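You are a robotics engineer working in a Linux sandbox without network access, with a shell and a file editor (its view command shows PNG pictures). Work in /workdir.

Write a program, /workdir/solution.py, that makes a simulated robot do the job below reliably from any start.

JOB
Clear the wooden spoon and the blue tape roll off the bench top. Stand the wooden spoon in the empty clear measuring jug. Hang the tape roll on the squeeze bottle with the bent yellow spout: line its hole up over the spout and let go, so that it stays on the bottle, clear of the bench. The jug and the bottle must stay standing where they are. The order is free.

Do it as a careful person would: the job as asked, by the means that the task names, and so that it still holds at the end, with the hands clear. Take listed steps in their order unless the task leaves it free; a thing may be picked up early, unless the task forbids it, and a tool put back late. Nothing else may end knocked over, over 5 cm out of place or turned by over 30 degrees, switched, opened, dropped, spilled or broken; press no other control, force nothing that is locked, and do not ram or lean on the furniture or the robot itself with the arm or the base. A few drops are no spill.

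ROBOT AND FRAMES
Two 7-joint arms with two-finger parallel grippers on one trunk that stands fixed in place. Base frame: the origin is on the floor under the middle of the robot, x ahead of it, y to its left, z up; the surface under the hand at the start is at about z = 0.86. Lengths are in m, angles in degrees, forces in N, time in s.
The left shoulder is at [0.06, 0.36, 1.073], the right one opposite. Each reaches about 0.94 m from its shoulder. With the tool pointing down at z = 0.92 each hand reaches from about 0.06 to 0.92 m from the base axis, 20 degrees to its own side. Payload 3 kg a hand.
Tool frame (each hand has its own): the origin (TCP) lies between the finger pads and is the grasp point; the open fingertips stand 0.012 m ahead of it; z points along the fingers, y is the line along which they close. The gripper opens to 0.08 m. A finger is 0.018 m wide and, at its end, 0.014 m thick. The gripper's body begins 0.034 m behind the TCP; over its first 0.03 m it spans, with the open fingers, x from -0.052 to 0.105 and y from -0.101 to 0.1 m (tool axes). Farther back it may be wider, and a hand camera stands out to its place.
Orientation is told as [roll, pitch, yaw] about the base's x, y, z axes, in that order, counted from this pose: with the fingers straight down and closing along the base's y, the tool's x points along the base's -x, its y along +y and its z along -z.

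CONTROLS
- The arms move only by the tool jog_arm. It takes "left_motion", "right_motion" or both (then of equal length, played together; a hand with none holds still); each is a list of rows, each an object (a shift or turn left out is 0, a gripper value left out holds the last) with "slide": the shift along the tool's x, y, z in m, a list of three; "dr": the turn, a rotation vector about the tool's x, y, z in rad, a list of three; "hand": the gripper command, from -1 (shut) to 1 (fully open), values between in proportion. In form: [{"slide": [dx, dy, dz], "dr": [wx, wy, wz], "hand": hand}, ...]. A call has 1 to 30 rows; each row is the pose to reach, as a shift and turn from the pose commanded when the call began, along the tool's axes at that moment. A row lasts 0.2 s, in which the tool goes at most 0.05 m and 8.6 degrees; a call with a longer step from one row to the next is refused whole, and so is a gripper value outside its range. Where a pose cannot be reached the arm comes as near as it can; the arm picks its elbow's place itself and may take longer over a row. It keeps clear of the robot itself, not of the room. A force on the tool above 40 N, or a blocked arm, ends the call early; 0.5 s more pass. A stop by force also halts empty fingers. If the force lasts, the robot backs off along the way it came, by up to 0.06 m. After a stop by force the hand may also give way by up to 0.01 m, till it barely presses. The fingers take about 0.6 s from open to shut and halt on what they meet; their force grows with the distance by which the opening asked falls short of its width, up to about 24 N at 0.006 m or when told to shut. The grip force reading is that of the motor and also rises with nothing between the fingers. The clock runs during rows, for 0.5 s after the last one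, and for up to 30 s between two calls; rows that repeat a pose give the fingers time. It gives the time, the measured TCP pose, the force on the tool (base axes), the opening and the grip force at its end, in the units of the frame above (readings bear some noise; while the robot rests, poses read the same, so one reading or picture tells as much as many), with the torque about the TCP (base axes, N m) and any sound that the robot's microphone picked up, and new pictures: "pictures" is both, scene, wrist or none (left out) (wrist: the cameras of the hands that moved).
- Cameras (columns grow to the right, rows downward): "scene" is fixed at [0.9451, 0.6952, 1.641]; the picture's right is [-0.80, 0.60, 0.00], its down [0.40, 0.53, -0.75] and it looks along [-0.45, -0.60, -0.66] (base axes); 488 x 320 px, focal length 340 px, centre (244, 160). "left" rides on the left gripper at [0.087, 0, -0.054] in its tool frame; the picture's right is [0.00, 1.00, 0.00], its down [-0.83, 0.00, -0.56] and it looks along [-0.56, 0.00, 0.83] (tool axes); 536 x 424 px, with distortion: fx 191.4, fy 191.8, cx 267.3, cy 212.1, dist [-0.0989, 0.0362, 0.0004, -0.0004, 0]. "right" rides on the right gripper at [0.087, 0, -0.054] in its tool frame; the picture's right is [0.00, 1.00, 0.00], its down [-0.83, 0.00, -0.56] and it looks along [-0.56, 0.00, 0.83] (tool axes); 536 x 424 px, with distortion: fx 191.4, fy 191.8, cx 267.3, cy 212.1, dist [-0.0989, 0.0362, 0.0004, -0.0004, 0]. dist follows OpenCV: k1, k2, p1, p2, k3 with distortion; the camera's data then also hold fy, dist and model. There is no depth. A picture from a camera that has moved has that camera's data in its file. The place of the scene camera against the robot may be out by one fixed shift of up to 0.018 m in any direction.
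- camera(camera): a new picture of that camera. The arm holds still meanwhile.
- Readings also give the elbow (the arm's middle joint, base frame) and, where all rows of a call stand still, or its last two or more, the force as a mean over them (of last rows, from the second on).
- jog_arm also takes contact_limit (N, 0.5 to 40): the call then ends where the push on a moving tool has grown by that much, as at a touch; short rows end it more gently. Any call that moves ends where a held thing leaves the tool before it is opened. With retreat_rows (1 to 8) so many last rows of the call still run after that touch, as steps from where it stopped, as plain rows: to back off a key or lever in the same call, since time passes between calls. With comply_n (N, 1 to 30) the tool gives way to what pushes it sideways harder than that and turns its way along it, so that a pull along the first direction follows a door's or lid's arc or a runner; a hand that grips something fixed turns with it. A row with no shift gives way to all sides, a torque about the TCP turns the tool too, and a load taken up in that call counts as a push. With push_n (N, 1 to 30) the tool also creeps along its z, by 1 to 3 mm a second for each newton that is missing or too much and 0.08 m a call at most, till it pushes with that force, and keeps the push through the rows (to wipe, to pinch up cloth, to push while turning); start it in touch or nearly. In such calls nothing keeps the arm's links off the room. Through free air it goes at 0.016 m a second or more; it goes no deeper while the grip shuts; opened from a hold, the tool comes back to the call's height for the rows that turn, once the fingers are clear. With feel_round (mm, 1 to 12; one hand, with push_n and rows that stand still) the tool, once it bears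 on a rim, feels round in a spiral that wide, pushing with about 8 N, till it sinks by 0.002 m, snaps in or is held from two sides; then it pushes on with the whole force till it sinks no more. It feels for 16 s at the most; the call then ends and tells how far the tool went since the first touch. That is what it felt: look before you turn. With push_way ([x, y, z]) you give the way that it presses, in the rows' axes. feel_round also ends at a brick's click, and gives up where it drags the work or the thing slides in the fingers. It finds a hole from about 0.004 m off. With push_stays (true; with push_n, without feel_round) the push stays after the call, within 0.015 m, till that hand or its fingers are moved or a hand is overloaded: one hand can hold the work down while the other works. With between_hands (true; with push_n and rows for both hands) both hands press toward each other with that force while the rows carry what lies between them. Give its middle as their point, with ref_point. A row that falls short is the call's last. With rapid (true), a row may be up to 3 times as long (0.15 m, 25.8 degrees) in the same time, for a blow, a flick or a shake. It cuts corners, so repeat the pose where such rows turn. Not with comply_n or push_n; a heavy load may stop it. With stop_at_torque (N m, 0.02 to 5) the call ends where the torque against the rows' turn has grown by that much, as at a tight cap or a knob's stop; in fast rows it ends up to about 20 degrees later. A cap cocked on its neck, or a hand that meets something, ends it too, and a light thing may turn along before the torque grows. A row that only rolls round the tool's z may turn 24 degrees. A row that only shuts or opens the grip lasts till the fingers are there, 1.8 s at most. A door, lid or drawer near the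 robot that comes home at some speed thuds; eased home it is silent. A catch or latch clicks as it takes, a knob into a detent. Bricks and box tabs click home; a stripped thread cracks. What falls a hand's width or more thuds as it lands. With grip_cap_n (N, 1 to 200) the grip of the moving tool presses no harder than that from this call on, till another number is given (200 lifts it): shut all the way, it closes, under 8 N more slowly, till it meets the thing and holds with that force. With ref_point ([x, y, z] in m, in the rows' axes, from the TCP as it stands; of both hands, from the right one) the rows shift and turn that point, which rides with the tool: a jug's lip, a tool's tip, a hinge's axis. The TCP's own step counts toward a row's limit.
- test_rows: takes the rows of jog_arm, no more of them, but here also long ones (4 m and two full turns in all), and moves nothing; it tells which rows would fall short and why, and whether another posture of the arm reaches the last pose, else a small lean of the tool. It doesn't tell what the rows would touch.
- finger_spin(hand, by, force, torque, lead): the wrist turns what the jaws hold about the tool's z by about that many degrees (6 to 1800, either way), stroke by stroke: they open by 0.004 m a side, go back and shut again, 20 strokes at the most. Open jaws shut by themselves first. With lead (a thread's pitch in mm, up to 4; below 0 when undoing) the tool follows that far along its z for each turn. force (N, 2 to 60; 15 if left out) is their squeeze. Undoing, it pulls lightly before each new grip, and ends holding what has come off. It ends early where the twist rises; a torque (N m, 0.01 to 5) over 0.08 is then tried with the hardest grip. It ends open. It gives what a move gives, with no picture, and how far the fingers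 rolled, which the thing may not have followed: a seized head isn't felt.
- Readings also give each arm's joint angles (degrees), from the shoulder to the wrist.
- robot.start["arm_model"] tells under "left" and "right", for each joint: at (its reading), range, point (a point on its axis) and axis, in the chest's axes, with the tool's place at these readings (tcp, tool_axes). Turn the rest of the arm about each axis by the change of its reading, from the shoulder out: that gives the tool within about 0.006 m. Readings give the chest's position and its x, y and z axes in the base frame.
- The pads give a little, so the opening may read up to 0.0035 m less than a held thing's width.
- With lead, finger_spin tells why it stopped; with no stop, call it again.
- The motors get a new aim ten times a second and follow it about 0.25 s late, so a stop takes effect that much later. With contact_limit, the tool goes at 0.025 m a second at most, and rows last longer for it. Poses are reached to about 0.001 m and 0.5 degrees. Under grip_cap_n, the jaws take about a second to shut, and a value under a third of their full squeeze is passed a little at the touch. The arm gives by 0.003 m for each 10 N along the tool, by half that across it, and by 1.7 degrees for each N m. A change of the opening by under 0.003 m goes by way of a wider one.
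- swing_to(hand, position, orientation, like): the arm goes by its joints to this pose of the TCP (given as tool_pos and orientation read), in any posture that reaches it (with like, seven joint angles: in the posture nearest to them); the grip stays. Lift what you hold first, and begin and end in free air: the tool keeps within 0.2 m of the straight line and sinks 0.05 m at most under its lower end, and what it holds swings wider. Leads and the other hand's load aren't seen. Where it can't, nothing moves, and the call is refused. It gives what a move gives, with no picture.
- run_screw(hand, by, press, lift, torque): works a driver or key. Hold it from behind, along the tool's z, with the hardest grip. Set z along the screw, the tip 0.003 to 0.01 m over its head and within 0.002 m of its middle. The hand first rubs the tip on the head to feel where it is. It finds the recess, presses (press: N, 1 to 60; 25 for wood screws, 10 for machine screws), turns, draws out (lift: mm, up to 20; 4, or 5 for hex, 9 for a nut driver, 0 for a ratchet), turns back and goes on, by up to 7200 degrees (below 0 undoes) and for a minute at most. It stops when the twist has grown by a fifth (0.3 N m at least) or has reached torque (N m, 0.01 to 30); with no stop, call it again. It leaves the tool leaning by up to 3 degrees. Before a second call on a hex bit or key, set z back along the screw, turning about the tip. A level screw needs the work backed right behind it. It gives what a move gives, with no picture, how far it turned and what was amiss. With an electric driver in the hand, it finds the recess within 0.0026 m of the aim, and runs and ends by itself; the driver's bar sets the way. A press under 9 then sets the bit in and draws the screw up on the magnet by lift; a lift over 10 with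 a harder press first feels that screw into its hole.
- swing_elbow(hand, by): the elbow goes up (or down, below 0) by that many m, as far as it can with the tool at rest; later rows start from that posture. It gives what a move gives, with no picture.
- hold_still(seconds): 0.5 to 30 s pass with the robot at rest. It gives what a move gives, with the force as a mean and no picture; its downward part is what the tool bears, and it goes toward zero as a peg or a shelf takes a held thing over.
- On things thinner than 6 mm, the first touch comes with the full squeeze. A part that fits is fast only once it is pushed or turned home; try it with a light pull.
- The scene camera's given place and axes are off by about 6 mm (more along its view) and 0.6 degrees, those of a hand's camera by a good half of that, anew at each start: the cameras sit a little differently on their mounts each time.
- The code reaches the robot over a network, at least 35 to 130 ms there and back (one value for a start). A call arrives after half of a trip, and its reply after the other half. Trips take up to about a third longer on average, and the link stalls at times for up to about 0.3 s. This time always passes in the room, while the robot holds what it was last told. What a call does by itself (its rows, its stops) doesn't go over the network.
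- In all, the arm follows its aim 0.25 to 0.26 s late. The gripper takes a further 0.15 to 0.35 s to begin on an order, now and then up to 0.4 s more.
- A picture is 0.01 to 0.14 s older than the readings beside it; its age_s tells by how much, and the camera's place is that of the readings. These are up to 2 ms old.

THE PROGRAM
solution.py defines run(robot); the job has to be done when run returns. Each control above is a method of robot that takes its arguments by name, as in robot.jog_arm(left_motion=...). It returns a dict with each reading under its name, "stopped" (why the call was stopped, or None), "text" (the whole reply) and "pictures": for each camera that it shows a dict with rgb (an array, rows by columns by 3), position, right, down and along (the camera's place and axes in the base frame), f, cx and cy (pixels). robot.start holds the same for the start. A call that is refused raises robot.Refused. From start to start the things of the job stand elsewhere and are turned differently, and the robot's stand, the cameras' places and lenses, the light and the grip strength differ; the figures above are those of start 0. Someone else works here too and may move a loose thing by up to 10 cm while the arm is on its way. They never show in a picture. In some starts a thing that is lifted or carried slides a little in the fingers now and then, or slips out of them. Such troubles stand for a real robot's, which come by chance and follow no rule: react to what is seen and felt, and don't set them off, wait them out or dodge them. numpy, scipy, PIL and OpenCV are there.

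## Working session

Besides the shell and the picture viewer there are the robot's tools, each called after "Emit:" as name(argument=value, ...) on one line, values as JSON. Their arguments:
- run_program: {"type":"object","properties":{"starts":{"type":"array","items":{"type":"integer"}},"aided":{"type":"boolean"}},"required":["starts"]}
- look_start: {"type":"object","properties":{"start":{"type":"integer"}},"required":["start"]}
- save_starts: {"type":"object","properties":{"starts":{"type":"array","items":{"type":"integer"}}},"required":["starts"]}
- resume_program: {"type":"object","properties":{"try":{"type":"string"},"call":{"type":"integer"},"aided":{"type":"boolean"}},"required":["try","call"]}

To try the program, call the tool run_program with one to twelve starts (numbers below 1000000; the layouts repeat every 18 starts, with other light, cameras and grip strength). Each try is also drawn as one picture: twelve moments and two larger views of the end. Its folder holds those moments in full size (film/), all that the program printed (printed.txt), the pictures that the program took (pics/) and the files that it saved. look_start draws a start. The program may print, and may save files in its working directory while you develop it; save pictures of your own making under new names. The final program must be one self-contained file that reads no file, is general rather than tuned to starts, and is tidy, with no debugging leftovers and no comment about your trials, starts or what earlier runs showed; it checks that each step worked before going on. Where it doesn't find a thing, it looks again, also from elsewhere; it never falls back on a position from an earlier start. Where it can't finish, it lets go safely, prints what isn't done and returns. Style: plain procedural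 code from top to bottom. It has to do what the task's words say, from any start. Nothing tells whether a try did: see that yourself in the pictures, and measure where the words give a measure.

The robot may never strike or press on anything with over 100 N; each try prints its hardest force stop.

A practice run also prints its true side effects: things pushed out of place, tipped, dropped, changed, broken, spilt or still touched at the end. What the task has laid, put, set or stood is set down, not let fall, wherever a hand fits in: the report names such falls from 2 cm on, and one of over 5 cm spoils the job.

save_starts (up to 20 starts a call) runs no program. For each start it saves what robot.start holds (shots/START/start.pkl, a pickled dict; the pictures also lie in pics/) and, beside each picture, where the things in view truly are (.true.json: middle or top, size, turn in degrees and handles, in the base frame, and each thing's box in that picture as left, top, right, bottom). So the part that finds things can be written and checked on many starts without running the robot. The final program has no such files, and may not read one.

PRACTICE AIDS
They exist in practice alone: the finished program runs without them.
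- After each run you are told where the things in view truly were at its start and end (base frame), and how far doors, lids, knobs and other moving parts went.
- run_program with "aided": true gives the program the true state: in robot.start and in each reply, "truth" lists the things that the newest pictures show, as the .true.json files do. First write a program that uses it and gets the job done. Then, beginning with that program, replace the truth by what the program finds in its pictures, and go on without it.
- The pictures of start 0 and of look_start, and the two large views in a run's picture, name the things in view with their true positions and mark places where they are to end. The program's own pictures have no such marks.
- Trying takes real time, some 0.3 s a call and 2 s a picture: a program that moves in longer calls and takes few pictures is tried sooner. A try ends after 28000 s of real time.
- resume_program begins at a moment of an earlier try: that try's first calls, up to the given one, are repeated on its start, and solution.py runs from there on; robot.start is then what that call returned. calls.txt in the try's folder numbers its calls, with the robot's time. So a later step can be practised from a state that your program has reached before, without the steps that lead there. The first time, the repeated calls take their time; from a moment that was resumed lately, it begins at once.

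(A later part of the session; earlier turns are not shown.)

View /workdir/pics/t23.png

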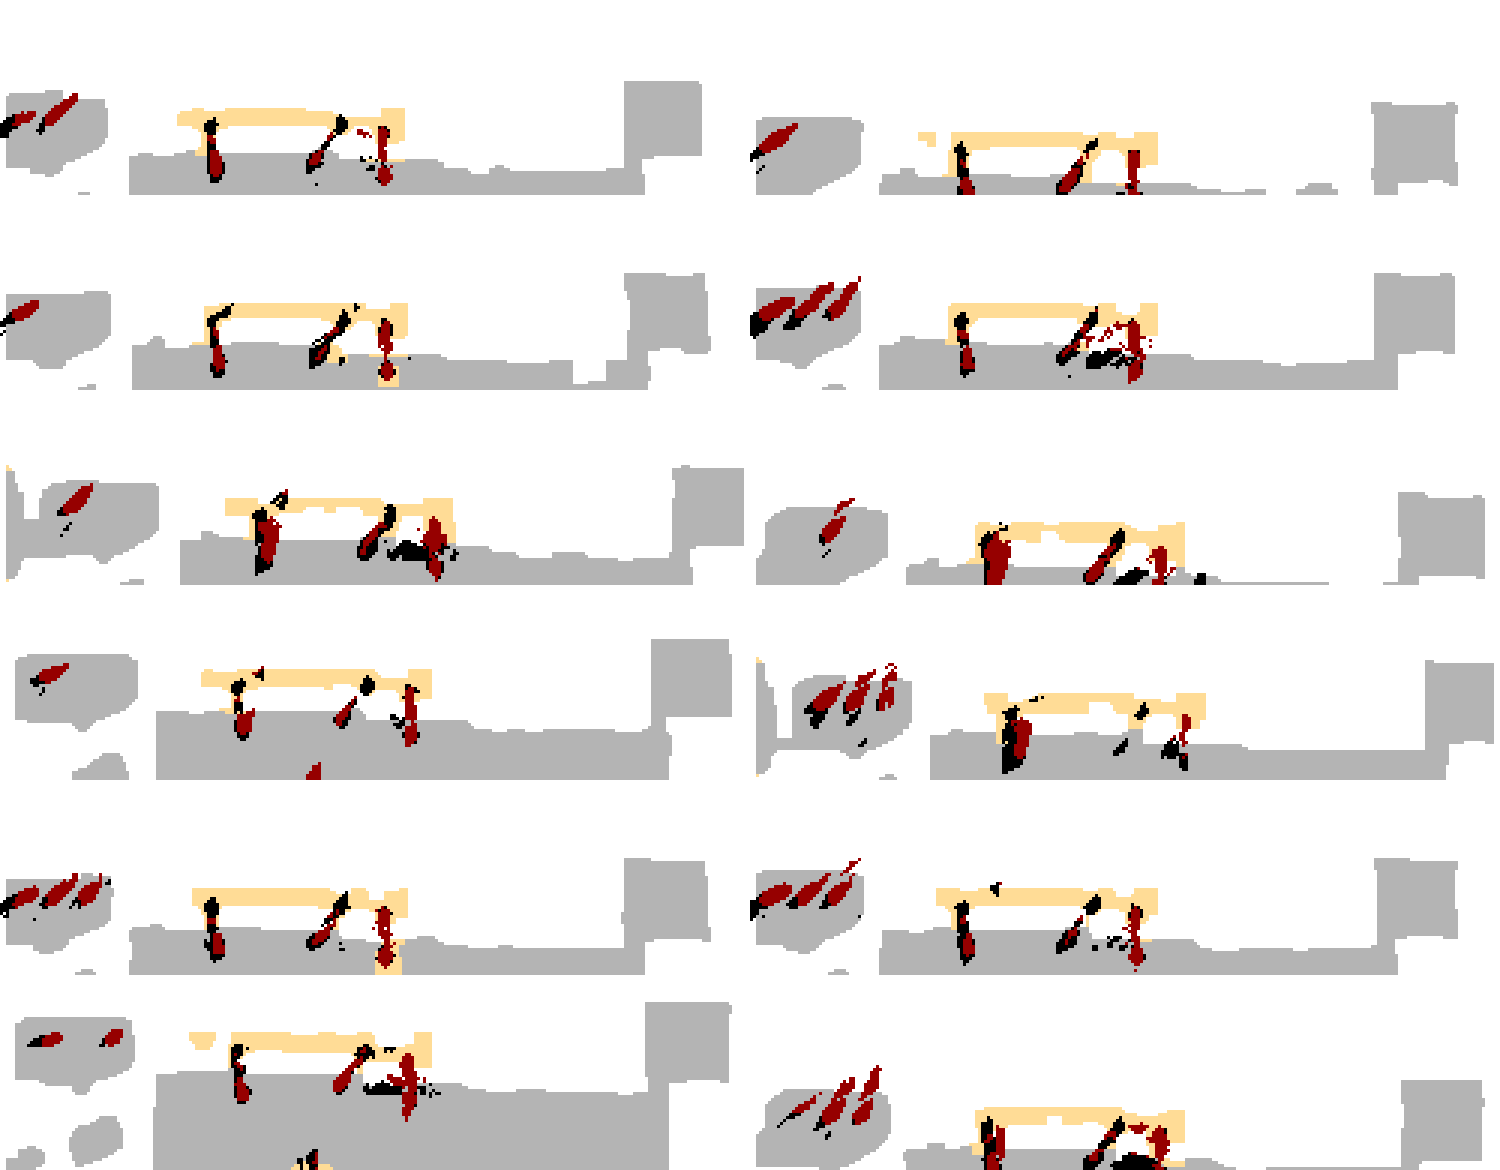

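```bash
cd /workdir; wc -l src/*.py; awk 'length>120 {print FILENAME": "FNR}' src/*.py; cat src/a_head.py
```

```text
  152 src/a_head.py
  366 src/b_vision.py
  267 src/c_arm.py
  133 src/d_move.py
  416 src/e_job.py
 1334 total
src/e_job.py: 103
"""Stand the wooden spoon in the measuring jug and hang the tape roll on the squeeze bottle.

The wrist cameras survey the bench, and models of the four things are fitted to the pictures.
For each thing a hand and a grip are chosen that suit both the picking and the placing. Every
step is checked; after a setback the hand backs out and the job goes on from what is then seen.

Lengths are in metres and angles in degrees. A pose is a pair (position, rotation matrix).
"""
import itertools

import cv2
import numpy as np
from scipy import ndimage, optimize
from scipy.spatial.distance import cdist
from scipy.spatial.transform import Rotation, Slerp

BENCH = 0.86
UP = np.array([0.0, 0.0, 1.0])
TOOL_DOWN = np.diag([-1.0, 1.0, -1.0])
CAMERA = np.array([0.087, 0.0, -0.054])
HANDS = {'left': 1, 'right': -1}
WORK_AREA = (0.30, 1.05, -0.75, 0.75)
PARKED = np.array([0.35, 0.62, 1.27])
# Places for each hand's camera, as (x, distances to its own side); the second set is a reserve.
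LOOKOUTS, LOOKOUT_HEIGHT = [(0.58, (0.1, 0.44)), (0.5, (0.27, 0.6))], 1.28
CLUTTER_CELL, CLUTTER_HEIGHT = 0.006, 0.2
# Points beside or behind a camera are drawn this many pixels from the middle of its picture.
FAR_OFF = 4000

ELBOW_UP = np.array([0.0, 25.0, 0.0, 95.0, 0.0, 60.0, 0.0])
JOINT_MARGIN, STRAIGHTEST_ELBOW, MOST_FOLDED_WRIST = 6, 36, 140
# Balls that cover the forearm: distance back from the wrist, distance to the side, radius.
FOREARM = np.array([[0.0, 0.0, 0.06], [0.0, 0.075, 0.06], [0.06, 0.09, 0.036], [0.12, 0.085, 0.036],
                    [0.18, 0.05, 0.05], [0.22, 0.0, 0.06], [0.3, 0.0, 0.06]])

# Spoon: x runs from its middle to the tip of the bowl.
SPOON_HALF = 0.1495
# Jug: the origin is under the middle of its rim, x points to the pouring lip.
RIM_RADIUS, RIM_HEIGHT = 0.0545, 0.109
# Tape roll: the origin is its middle, z is its axis.
TAPE_OUTER, TAPE_CORE, TAPE_HALF, TAPE_WALL = 0.0595, 0.0408, 0.0095, 0.0478
# Bottle: the origin is under its axis, x points along the spout; rows are (x, z, radius).
SPOUT = np.array([[0.0, 0.166, 0.003], [0.0, 0.193, 0.003], [0.004, 0.203, 0.003],
                  [0.014, 0.2075, 0.003], [0.029, 0.206, 0.003], [0.040, 0.200, 0.003],
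                  [0.050, 0.189, 0.0026], [0.065, 0.171, 0.0013]])

# Ways for the roll onto the bottle: first its front edge dips under the tip of the spout, then
# its back comes down over the cap. Each has a cost and rows of (tilt, mm along, mm above the bench).
# Steep ways leave more room round the spout, flat ones ask less of the arm's reach.
THREADINGS = [
    (0, [(20, 50, 265), (50, 66, 230), (58, 64, 202), (62, 48, 192), (62, 30, 192),
         (48, 20, 188), (36, 20, 182), (28, 22, 176), (24, 25, 172)]),
    (1.5, [(20, 50, 265), (38, 60, 230), (42, 60, 206), (50, 52, 196), (50, 40, 192),
           (50, 28, 188), (44, 20, 186), (32, 22, 178), (24, 25, 172)]),
    (5, [(20, 50, 265), (34, 56, 224), (38, 54, 206), (40, 42, 194), (40, 30, 186),
         (36, 22, 182), (32, 22, 178), (28, 22, 176), (24, 25, 172)])]

# Each thing's way home is gone in stages, with a look before each: (first pose, end, how far short
# of its aim a touch may stop it). The roll's last stage only corrects for a last slide in the fingers.
STAGES = {'spoon': [(0, 2, 0.005), (2, 3, 0.005), (3, 4, 0.02)],
          'tape': [(0, 2, 0.005), (2, 4, 0.005), (4, 7, 0.005), (7, 9, 0.005), (8, 9, 0.005)]}
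HOMES = {'spoon': 'jug', 'tape': 'bottle'}
ATTEMPTS = 12
# The costs of laying a thing down to take it anew and of first sliding the spoon along the bench.
REGRIP_COST, SLIDING_COST = 14, 5
# The crowding above which the arm feels its way.
TIGHT = 1.5

# Least scores at which a thing counts as seen, and as seen so well that no search is needed.
SURE = {'spoon': 0.25, 'tape': 0.35, 'bottle': 0.22, 'jug': 0.13}
CLEAR = {'spoon': 0.45, 'tape': 0.6, 'bottle': 0.35, 'jug': 0.25}
# Least share of a thing that must show past the hand for its place to be checked.
LEAST_SHOWN = {'spoon': 0.2, 'tape': 0.2, 'bottle': 0.65, 'jug': 0.55}
# Openings of the gripper.
OPEN_TO_PICK = {'spoon': 0.04, 'tape': 0.05}
OPEN_TO_LEAVE = {'spoon': 0.04, 'tape': 0.032}
LEAST_WIDTH = {'spoon': 0.006, 'tape': 0.012}


# ---------------------------------------------------------------- geometry

def turn(axis, degrees):
    return Rotation.from_euler(axis, degrees, degrees=True).as_matrix()


def turn_by(vector):
    return Rotation.from_rotvec(vector).as_matrix()


def rotation_vector(matrix):
    return Rotation.from_matrix(matrix).as_rotvec()


def heading(vector):
    return np.degrees(np.arctan2(vector[1], vector[0]))


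def placed(pose, points):
    return pose[0] + np.asarray(points) @ pose[1].T


def compose(outer, inner):
    return placed(outer, inner[0]), outer[1] @ inner[1]


def inverse(pose):
    return -pose[0] @ pose[1], pose[1].T


def standing(x, y, yaw, z=BENCH):
    return np.array([x, y, z]), turn('z', yaw)


def shifted(pose, shift):
    return pose[0] + shift, pose[1]


def apart(first, second):
    """Distance and angle between two poses."""
    return (np.linalg.norm(first[0] - second[0]),
            np.degrees(np.linalg.norm(rotation_vector(first[1].T @ second[1]))))


def stacked(poses):
    return np.array([pose[0] for pose in poses]), np.array([pose[1] for pose in poses])


def around(pose, reach):
    return pose[0][0] - reach, pose[0][0] + reach, pose[0][1] - reach, pose[0][1] + reach


def circle(radius, z, count=32, x=0.0):
    angle = np.linspace(0, 2 * np.pi, count, endpoint=False)
    return np.stack([x + radius * np.cos(angle), radius * np.sin(angle), np.full(count, z)], 1)


def ball(centre, radius):
    ways = np.array([w for w in itertools.product((-1, 0, 1), repeat=3) if any(w)], float)
    return np.asarray(centre) + radius * ways / np.linalg.norm(ways, axis=1, keepdims=True)


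def spoon_in_jug(toward, lean, tip):
    """The spoon in the jug's frame, bowl down, its handle leaning toward a heading."""
    spin = turn('z', toward + 180) @ turn('y', 90 - lean)
    return turn('z', toward) @ tip - SPOON_HALF * spin[:, 0], spin


def tape_on_bottle(tilt, x, z, spin=0):
    """The roll in the bottle's frame, front edge down by tilt; x and z are in mm."""
    return np.array([x, 0, z]) / 1000, turn('y', tilt) @ turn('z', spin)
```

```bash
cd /workdir; cat src/b_vision.py
```

```text
# ---------------------------------------------------------------- pictures

def project(view, points):
    """Pixel coordinates of points; those outside the lens's field land off the picture."""
    local = (points - view['position']) @ view['axes']
    depth = np.maximum(local[..., 2], 1e-3)
    x, y = local[..., 0] / depth, local[..., 1] / depth
    k1, k2, p1, p2, k3 = view['dist']
    r2 = np.minimum(x * x + y * y, 6.0)
    gain = 1 + r2 * (k1 + r2 * (k2 + r2 * k3))
    u = x * gain + 2 * p1 * x * y + p2 * (r2 + 2 * x * x)
    v = y * gain + 2 * p2 * x * y + p1 * (r2 + 2 * y * y)
    offset = np.stack([u, v], -1) * view['focal']
    return view['centre'] + offset / np.maximum(np.linalg.norm(offset, axis=-1, keepdims=True) / FAR_OFF, 1)


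def outline(view, points, samples, offsets=(0,)):
    """Pixels spread evenly round the outline of a convex body, each also moved along it by the offsets."""
    rays = points - view['position']
    rays /= np.linalg.norm(rays, axis=1, keepdims=True)
    middle = rays.mean(0)
    upright = view['axes'][:, 1] - middle * (view['axes'][:, 1] @ middle) / (middle @ middle)
    flat = rays @ np.stack([np.cross(upright, middle), upright], 1) / np.maximum(rays @ middle, 1e-3)[:, None]
    corners = cv2.convexHull(flat.astype(np.float32), returnPoints=False)[:, 0]
    loop = points[np.append(corners, corners[0])]
    run = np.append(0, np.cumsum(np.linalg.norm(np.diff(loop, axis=0), axis=1)))
    at = (run[corners.argmin()] + np.arange(samples)[:, None] * run[-1] / samples + offsets) % run[-1]
    return project(view, np.stack([np.interp(at, run, column) for column in loop.T], -1))


def paint(mask, view, points, value):
    """Fill the part of a picture that a convex body covers."""
    cv2.fillPoly(mask, [np.round(16 * outline(view, points, 240)).astype(np.int32)], value, cv2.LINE_AA, 4)


def sample(image, pixels):
    return ndimage.map_coordinates(image, [pixels[..., 1], pixels[..., 0]], order=1)


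def ramp(values, low, high):
    return np.clip((values - low) / (high - low), 0, 1).astype(np.float32)


def moved_view(view, pose):
    return {**view, 'position': placed(pose, view['position']), 'axes': pose[1] @ view['axes']}


def gripper_shapes(width):
    """Corner points, in the tool frame, of convex pieces that cover the fingers and the body."""
    pieces = [[(0, 0.013), (0.015, 0.013), (0.015, -0.006), (0, -0.006)],
              [(0.007, -0.004), (0.016, -0.004), (0.029, -0.021), (0.029, -0.04), (0.013, -0.04)]]
    fingers = [[[x, side * (width / 2 + y), z] for y, z in piece for x in (-0.0105, 0.0105)]
               for piece in pieces for side in (-1, 1)]
    body = [[[0.021, y + dy, z] for dy in (0, 0.02) for z in (-0.034, -0.07)] for y in np.arange(-0.1, 0.09, 0.02)]
    return fingers + body


def held_shapes(name, pose):
    """Convex pieces that cover a held thing, with a little to spare."""
    if name == 'spoon':
        return [placed(pose, ball([0, 0, 0], 0.002)[:, None] + part[1]).reshape(-1, 3) for part in spoon_parts()]
    section = np.array([circle(r, z, 24) for r in (0.036, 0.0615) for z in (-0.011, 0.011)])
    return [placed(pose, section[:, [k - 1, k]]).reshape(-1, 3) for k in range(24)]


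def blank(view, shapes):
    for shape in shapes:
        paint(view['valid'], view, np.array(shape), 0.0)


def make_view(picture):
    """Camera model and colour maps of a picture; colours count from the bench's own."""
    view = {'position': np.array(picture['position'], float),
            'axes': np.stack([picture[k] for k in ('right', 'down', 'along')], 1),
            'focal': np.array([picture['f'], picture.get('fy', picture['f'])]),
            'centre': np.array([picture['cx'], picture['cy']]) - 0.5,
            'dist': picture.get('dist', np.zeros(5))}
    log = np.log(cv2.GaussianBlur(picture['rgb'].astype(np.float32), (0, 0), 0.6) + 6)
    red, blue, light = log[..., 0] - log[..., 1], log[..., 2] - log[..., 1], log[..., 1]
    wood = (red > 0.02) & (red < 0.3) & (blue < -0.2) & (blue > -0.65)
    if wood.sum() < 500:
        wood[:] = True
    wood &= light >= np.median(light[wood])
    red, blue, light = (c - np.median(c[wood]) for c in (red, blue, light))
    cool = blue - red
    # Grain, shade and glare change how strong the bench's colour is, but hardly its hue.
    hue = red + 0.35 * blue
    hue -= np.percentile(hue[wood], 70)
    disc = cv2.getStructuringElement(cv2.MORPH_ELLIPSE, (7, 7))
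    line = np.maximum(cv2.morphologyEx(light, cv2.MORPH_BLACKHAT, disc),
                      cv2.morphologyEx(light, cv2.MORPH_TOPHAT, disc))
    view['tape'] = ramp(cool, 0.55, 1.0) * ramp(light - blue, -1.0, -1.25)
    view['grey'] = ramp(cool, 0.08, 0.32) * ramp(cool, 0.9, 0.7) * ramp(light, -1.2, -0.9)
    view['yellow'] = ramp(-blue, 0.06, 0.3) * ramp(red, 0.15, 0.08)
    view['spoon'] = ramp(hue, 0.03, 0.085) * ramp(red, 0.0, 0.05) * ramp(red, 0.45, 0.35)
    view['dark'] = ramp(light, -0.35, -1.1)
    view['black'] = ramp(cv2.erode(light, np.ones((3, 3))), -1.0, -1.4)
    view['hole'] = ramp(light, -0.5, -0.8) * ramp(cool, 0.2, 0.05)
    view['line'] = ramp(line, 0.03, 0.3)
    view['bare'] = ramp(cool, 0.28, 0.2) * ramp(red, 0.3, 0.2) * ramp(light, -0.8, -0.6)
    view['plain'] = cv2.erode(view['bare'] * (1 - view['yellow']), np.ones((3, 3)))
    view['plain'] *= ramp(cv2.blur(view['line'], (5, 5)), 0.3, 0.1)
    view['valid'] = np.ones(light.shape, np.float32)
    return view


def plan_view(views, name, z, area, cell):
    """One colour map of several views, laid onto the level plane at height z."""
    xs, ys = np.arange(area[0], area[1], cell), np.arange(area[2], area[3], cell)
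    points = np.stack(np.meshgrid(xs, ys, [z], indexing='ij'), -1)[:, :, 0]
    total, weight = 0.0, 0.0
    for view in views:
        pixels = project(view, points)
        seen = sample(view['valid'], pixels) / np.sum((points - view['position']) ** 2, -1)
        total, weight = total + seen * sample(view[name], pixels), weight + seen
    return (total / np.maximum(weight, 1e-6)).astype(np.float32)


def stencil(inside, outside, cell):
    """A filter that gives the mean over the inside points less the mean over the outside ones."""
    half = int(np.abs(np.vstack([inside, outside])[:, :2]).max() / cell) + 2
    kernel = np.zeros((2 * half + 1, 2 * half + 1), np.float32)
    for points, sign in ((inside, 1), (outside, -1)):
        index = np.round(points[:, :2] / cell).astype(int) + half
        np.add.at(kernel, tuple(index.T), sign / len(points))
    return kernel


def matched(plan, inside, outside, cell):
    return cv2.filter2D(plan, -1, stencil(inside, outside, cell), borderType=cv2.BORDER_CONSTANT)


def peaks(scores, area, cell, count):
    """Places (x, y, score, index) of the highest separate peaks of a score map."""
    index = np.argwhere(scores == ndimage.maximum_filter(scores, int(0.04 / cell)))
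    index = index[np.argsort(-scores[tuple(index.T)])[:count]]
    return [(area[0] + i * cell, area[2] + j * cell, scores[i, j], (i, j)) for i, j in index]


def outline_score(views, parts, pose, reach, least=0.4):
    """Mean colour contrast across the outlines of a thing's convex parts.

    A part is (colour map, points, sign, number of samples); reach is in pixels. Hidden
    stretches are left out of the mean, as long as the least share of the outline shows.
    """
    total, seen, count = 0.0, 0.0, 0
    for view in views:
        for name, points, sign, samples in parts:
            edge = outline(view, placed(pose, points), samples, (-0.001, 0, 0.001))
            normal = (edge[:, 2] - edge[:, 0])[:, ::-1] * [1, -1]
            normal /= np.linalg.norm(normal, axis=1, keepdims=True) + 1e-9
            pixels = edge[:, 1] + reach * np.array([-1, -0.4, 0.4, 1])[:, None, None] * normal
            weight = sample(view['valid'], pixels).min(0)
            total += sign * weight @ ([0.5, 0.5, -0.5, -0.5] @ sample(view[name], pixels))
            seen, count = seen + weight.sum(), count + samples
    return total / max(seen, least * count)


def climb(score, start, steps, reaches):
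    """Maximise score(values, reach), from a wide reach to a narrow one."""
    values, steps = np.array(start, float), np.array(steps, float)
    for reach in reaches:
        simplex = np.vstack([np.zeros(len(values)), np.eye(len(values)) * reach / reaches[0]])
        best = optimize.minimize(lambda d: -score(values + d * steps, reach), simplex[0], method='Nelder-Mead',
                                 options={'initial_simplex': simplex, 'xatol': 0.02, 'fatol': 1e-3,
                                          'maxfev': 70 * len(values)})
        values = values + best.x * steps
    return values, -best.fun


# ---------------------------------------------------------------- finding the things

def spoon_parts():
    bowl = np.vstack([circle(1.0, 0.0) * [0.044, 0.0238, 0] + [0.1055, 0, 0.005],
                      circle(1.0, 0.0) * [0.034, 0.012, 0] + [0.102, 0, -0.004]])
    handle = np.vstack([ball([-0.1435, 0, 0], 0.0061), ball([0.066, 0, 0], 0.0049)])
    return [('spoon', handle, 1, 90), ('spoon', bowl, 1, 50)]


def tape_parts(face=1):
    outer = np.vstack([circle(TAPE_OUTER, z, 48) for z in (-TAPE_HALF, TAPE_HALF)])
    return [('tape', outer, 1, 80), ('tape', circle(TAPE_CORE, face * TAPE_HALF, 48), -1, 60)]


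def bottle_parts():
    profile = [(0.034, 0.0), (0.037, 0.005), (0.037, 0.103), (0.0345, 0.116), (0.029, 0.129), (0.021, 0.142)]
    parts = [('grey', np.vstack([circle(r, z) for r, z in profile]), 1, 60),
             ('yellow', np.vstack([circle(0.0212, z) for z in (0.143, 0.164)]), 1, 60)]
    balls = [ball([x, 0, z], r) for x, z, r in SPOUT]
    for piece in ((0, 1), (3, 4), (5, 6, 7)):
        parts.append(('yellow', np.vstack([balls[k] for k in piece]), 1, 14 * len(piece)))
    return parts


def refit(views, name, guess):
    """Pose and score of a thing that rests on the bench close to the guess."""
    if name == 'jug':
        return fit_jug(views, *guess[0][:2], heading(guess[1][:, 0]))
    parts = {'spoon': spoon_parts, 'tape': tape_parts, 'bottle': bottle_parts}[name]()
    freedoms = [[0.005, 0, 0, 0, 0, 0], [0, 0.005, 0, 0, 0, 0], [0, 0, 0, 0, 0, 4]]
    return fit_free(views, parts, guess, np.array(freedoms[:2] if name == 'tape' else freedoms))


def bare_share(views, points):
    """The share of some places on the bench that shows bare, as far as they can be seen."""
    seen, bare = np.array([[sample(view[name], project(view, points)) for view in views] for name in ('valid', 'bare')])
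    return np.vdot(seen, bare) / (seen.sum() + 1)


def find_spoon(views, area):
    """The best outline of a spoon that has bare bench round it."""
    cell, z = 0.003, BENCH + 0.006
    plan = plan_view(views, 'spoon', z, area, cell)
    axis = np.outer(np.linspace(-0.14, 0.055, 40), [1, 0, 0])
    oval = circle(1.0, 0.0, 20)
    inside = np.vstack([axis, oval * [0.033, 0.016, 0] + [0.106, 0, 0]])
    outside = np.vstack([axis + [0, 0.016, 0], axis - [0, 0.016, 0], oval * [0.055, 0.034, 0] + [0.106, 0, 0]])
    yaws = np.arange(0, 360, 4)
    scores = np.array([matched(plan, inside @ turn('z', a).T, outside @ turn('z', a).T, cell) for a in yaws])
    fits = []
    for x, y, _, (i, j) in peaks(scores.max(0), area, cell, 2):
        pose, score = refit(views, 'spoon', standing(x, y, yaws[scores[:, i, j].argmax()], z))
        fits.append((pose, score * min(bare_share(views, placed(pose, outside)) + 0.2, 1)))
    return max(fits, key=lambda fit: fit[1])


def find_tape(views, area):
    cell = 0.003
    plan = plan_view(views, 'tape', BENCH + 2 * TAPE_HALF, area, cell)
    scores = matched(plan, circle(0.05, 0), np.vstack([circle(0.028, 0), circle(0.08, 0)]), cell)
    x, y, _, _ = peaks(scores, area, cell, 1)[0]
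    return refit(views, 'tape', standing(x, y, 0, BENCH + TAPE_HALF))


def spout_heading(views, x, y):
    """The heading at which the arch of the spout stands out most in yellow."""
    line = np.array([[np.interp(t, range(len(SPOUT)), SPOUT[:, k]) for k in (0, 1)] for t in np.linspace(2.5, 7, 20)])
    yaws = np.arange(0, 360, 2)
    points = np.stack([x + np.outer(np.cos(np.radians(yaws)), line[:, 0]),
                       y + np.outer(np.sin(np.radians(yaws)), line[:, 0]),
                       BENCH + np.tile(line[:, 1], (len(yaws), 1))], -1)
    total = 0.0
    for view in views:
        thin = cv2.morphologyEx(view['yellow'], cv2.MORPH_TOPHAT, np.ones((13, 13), np.uint8))
        total = total + sample(cv2.GaussianBlur(thin * view['valid'], (0, 0), 1.5), project(view, points)).mean(1)
    return yaws[np.argmax(total)]


def find_bottle(views, area):
    cell = 0.004
    body = sum(plan_view(views, 'grey', BENCH + z, area, cell) for z in (0.01, 0.04, 0.07)) / 3
    cap = plan_view(views, 'yellow', BENCH + 0.154, area, cell)
    scores = matched(cap, circle(0.012, 0), circle(0.042, 0), cell) * (0.3 + cv2.blur(body, (9, 9)))
    fits = [fit_free(views, bottle_parts()[:2], standing(x, y, 0), 0.005 * np.eye(6)[:2])
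            for x, y, _, _ in peaks(scores, area, cell, 3)]
    x, y, _ = max(fits, key=lambda fit: fit[1])[0][0]
    return refit(views, 'bottle', standing(x, y, spout_heading(views, x, y)))


def rim_score(views, x, y, reach):
    """How clearly the jug's rim shows as a thin line around (x, y)."""
    total, seen = 0.0, 0.0
    radii = RIM_RADIUS + 0.001 * np.array([-reach / 2, 0, reach / 2, -9, 9])
    points = radii[:, None, None] * circle(1.0, 0, 72) + [x, y, BENCH + RIM_HEIGHT]
    for view in views:
        pixels = project(view, points)
        weight = sample(view['valid'], pixels).min(0)
        line = sample(view['line'], pixels)
        total, seen = total + weight @ (line[:3].mean(0) - line[3:].mean(0)), seen + weight.sum()
    return total / max(seen, 36 * len(views))


def fit_jug(views, x, y, yaw):
    (x, y), score = climb(lambda v, reach: rim_score(views, *v, reach), [x, y], [0.003, 0.003], [5, 2])
    return standing(x, y, yaw), score


def find_jug(views, area):
    """The best rim that has a dark handle beside it and bare bench under it."""
    cell = 0.002
    plan = cv2.GaussianBlur(plan_view(views, 'line', BENCH + RIM_HEIGHT, area, cell), (0, 0), 0.8)
    scores = matched(plan, circle(RIM_RADIUS, 0, 120),
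                     np.vstack([circle(RIM_RADIUS + d, 0, 120) for d in (-0.01, 0.01)]), cell)
    yaws = np.arange(0, 360, 5)
    handle = np.array([[[-0.086, 0, z] for z in (0.04, 0.06, 0.08, 0.095)] @ turn('z', a).T for a in yaws])
    fits = []
    for x, y, _, _ in peaks(scores, area, cell, 5):
        (foot, _), score = fit_jug(views, x, y, 0)
        dark = np.mean([sample(v['dark'], project(v, foot + handle)).mean(1) for v in views], 0)
        on_bench = bare_share(views, foot + circle(0.05, 0))
        fits.append(((foot, turn('z', yaws[np.argmax(dark)])), score * (1 + dark.max()) / 2 * (0.3 + 0.7 * on_bench)))
    return max(fits, key=lambda fit: fit[1])


def find_standing_spoon(views, jug):
    """The spoon with its tip on the jug's floor and its handle leaning over the rim."""
    def pose(values):
        lean, x, y = np.clip(values[1:], (28, -0.04, -0.025), (44, -0.005, 0.025))
        return compose(jug, spoon_in_jug(values[0], lean, [x, y, 0.005]))

    def score(values, reach):
        return outline_score(views, spoon_parts()[:1], pose(values), reach)

    guesses = [[toward, 37, -0.028, y] for toward in range(0, 360, 3) for y in (-0.012, 0, 0.012)]
    values, best = climb(score, max(guesses, key=lambda v: score(v, 6)), [3, 3, 0.004, 0.004], [6, 2.5])
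    return pose(values), best


def find_hanging_tape(views, bottle):
    """The roll round the bottle's neck, at one of the slants at which it can come to rest."""
    fits = []
    for tilt, x, z in ((46, 17, 144), (25, 20, 165), (20, 0, 125), (0, 0, 112)):
        guess = compose(bottle, tape_on_bottle(tilt, x, z))
        pose, score = fit_free(views, tape_parts(), guess, np.eye(6)[:5] * [0.005, 0.005, 0.005, 8, 8, 0])
        height = (pose[0] - bottle[0]) @ pose[1][:, 2] / pose[1][2, 2]
        threaded = np.linalg.norm(bottle[0] + height * UP - pose[0]) < 0.045 and 0.06 < pose[0][2] - BENCH < 0.2
        fits.append((pose, score * threaded))
    return max(fits, key=lambda fit: fit[1])


def fit_free(views, parts, guess, freedoms, reaches=(8, 2.5)):
    """Refine a pose along the given freedoms, each a row (shift, turn) in the thing's own axes."""
    def pose(values):
        change = values @ freedoms
        return compose(guess, (change[:3], turn_by(np.radians(change[3:]))))

    values, score = climb(lambda v, reach: outline_score(views, parts, pose(v), reach),
                          np.zeros(len(freedoms)), np.ones(len(freedoms)), reaches)
    return pose(values), score


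def silhouette(view, parts, pose):
    mask = np.zeros(view['valid'].shape, np.uint8)
    for _, points, sign, _ in parts:
        paint(mask, view, placed(pose, points), 255 * (sign > 0))
    return mask


def fit_held(view, name, last):
    """Pose of a held thing in the tool frame, from the area that its colour fills.

    Between flat pads it can slide and swivel, but hardly shift or turn in any other way.
    """
    parts = spoon_parts() if name == 'spoon' else tape_parts()
    evidence = (2 * view[name] - 1) * view['valid'] / (1 + np.vdot(silhouette(view, parts, last), view['valid']))

    def pose(values):
        along, deeper, swivel, aside, askew = values
        change = [along, aside, deeper], turn('z' if name == 'spoon' else 'x', askew)
        return compose((np.zeros(3), turn('y', swivel)), compose(last, change))

    def score(values, _):
        doubt = abs(values[0]) + ((values[1] / 0.07) ** 2 if name == 'spoon' else 0)
        return np.vdot(silhouette(view, parts, pose(values)), evidence) - doubt

    guesses = [(along, 0, swivel, 0, 0) for along in (-0.012, 0, 0.012) for swivel in range(-60, 61, 6)]
    values, best = climb(score, max(guesses, key=lambda v: score(v, 0)), [0.006, 0.002, 3, 0.001, 1], [2, 2, 1])
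    return pose(values), best


def camera_error(views):
    """How far a hand's camera sits from its given place, from where it shows the open pads."""
    pads = [('dark', np.array([[x, side * y, z] for x in (-0.009, 0.009) for y in (0.0404, 0.0494)
                               for z in (-0.0046, 0.012)]), 1, 60) for side in (-1, 1)]
    pose, score = fit_free(views, pads, (np.zeros(3), np.eye(3)), 0.003 * np.eye(6)[:3], [12, 5, 2])
    return -pose[0] if score > 0.3 else np.zeros(3)
```

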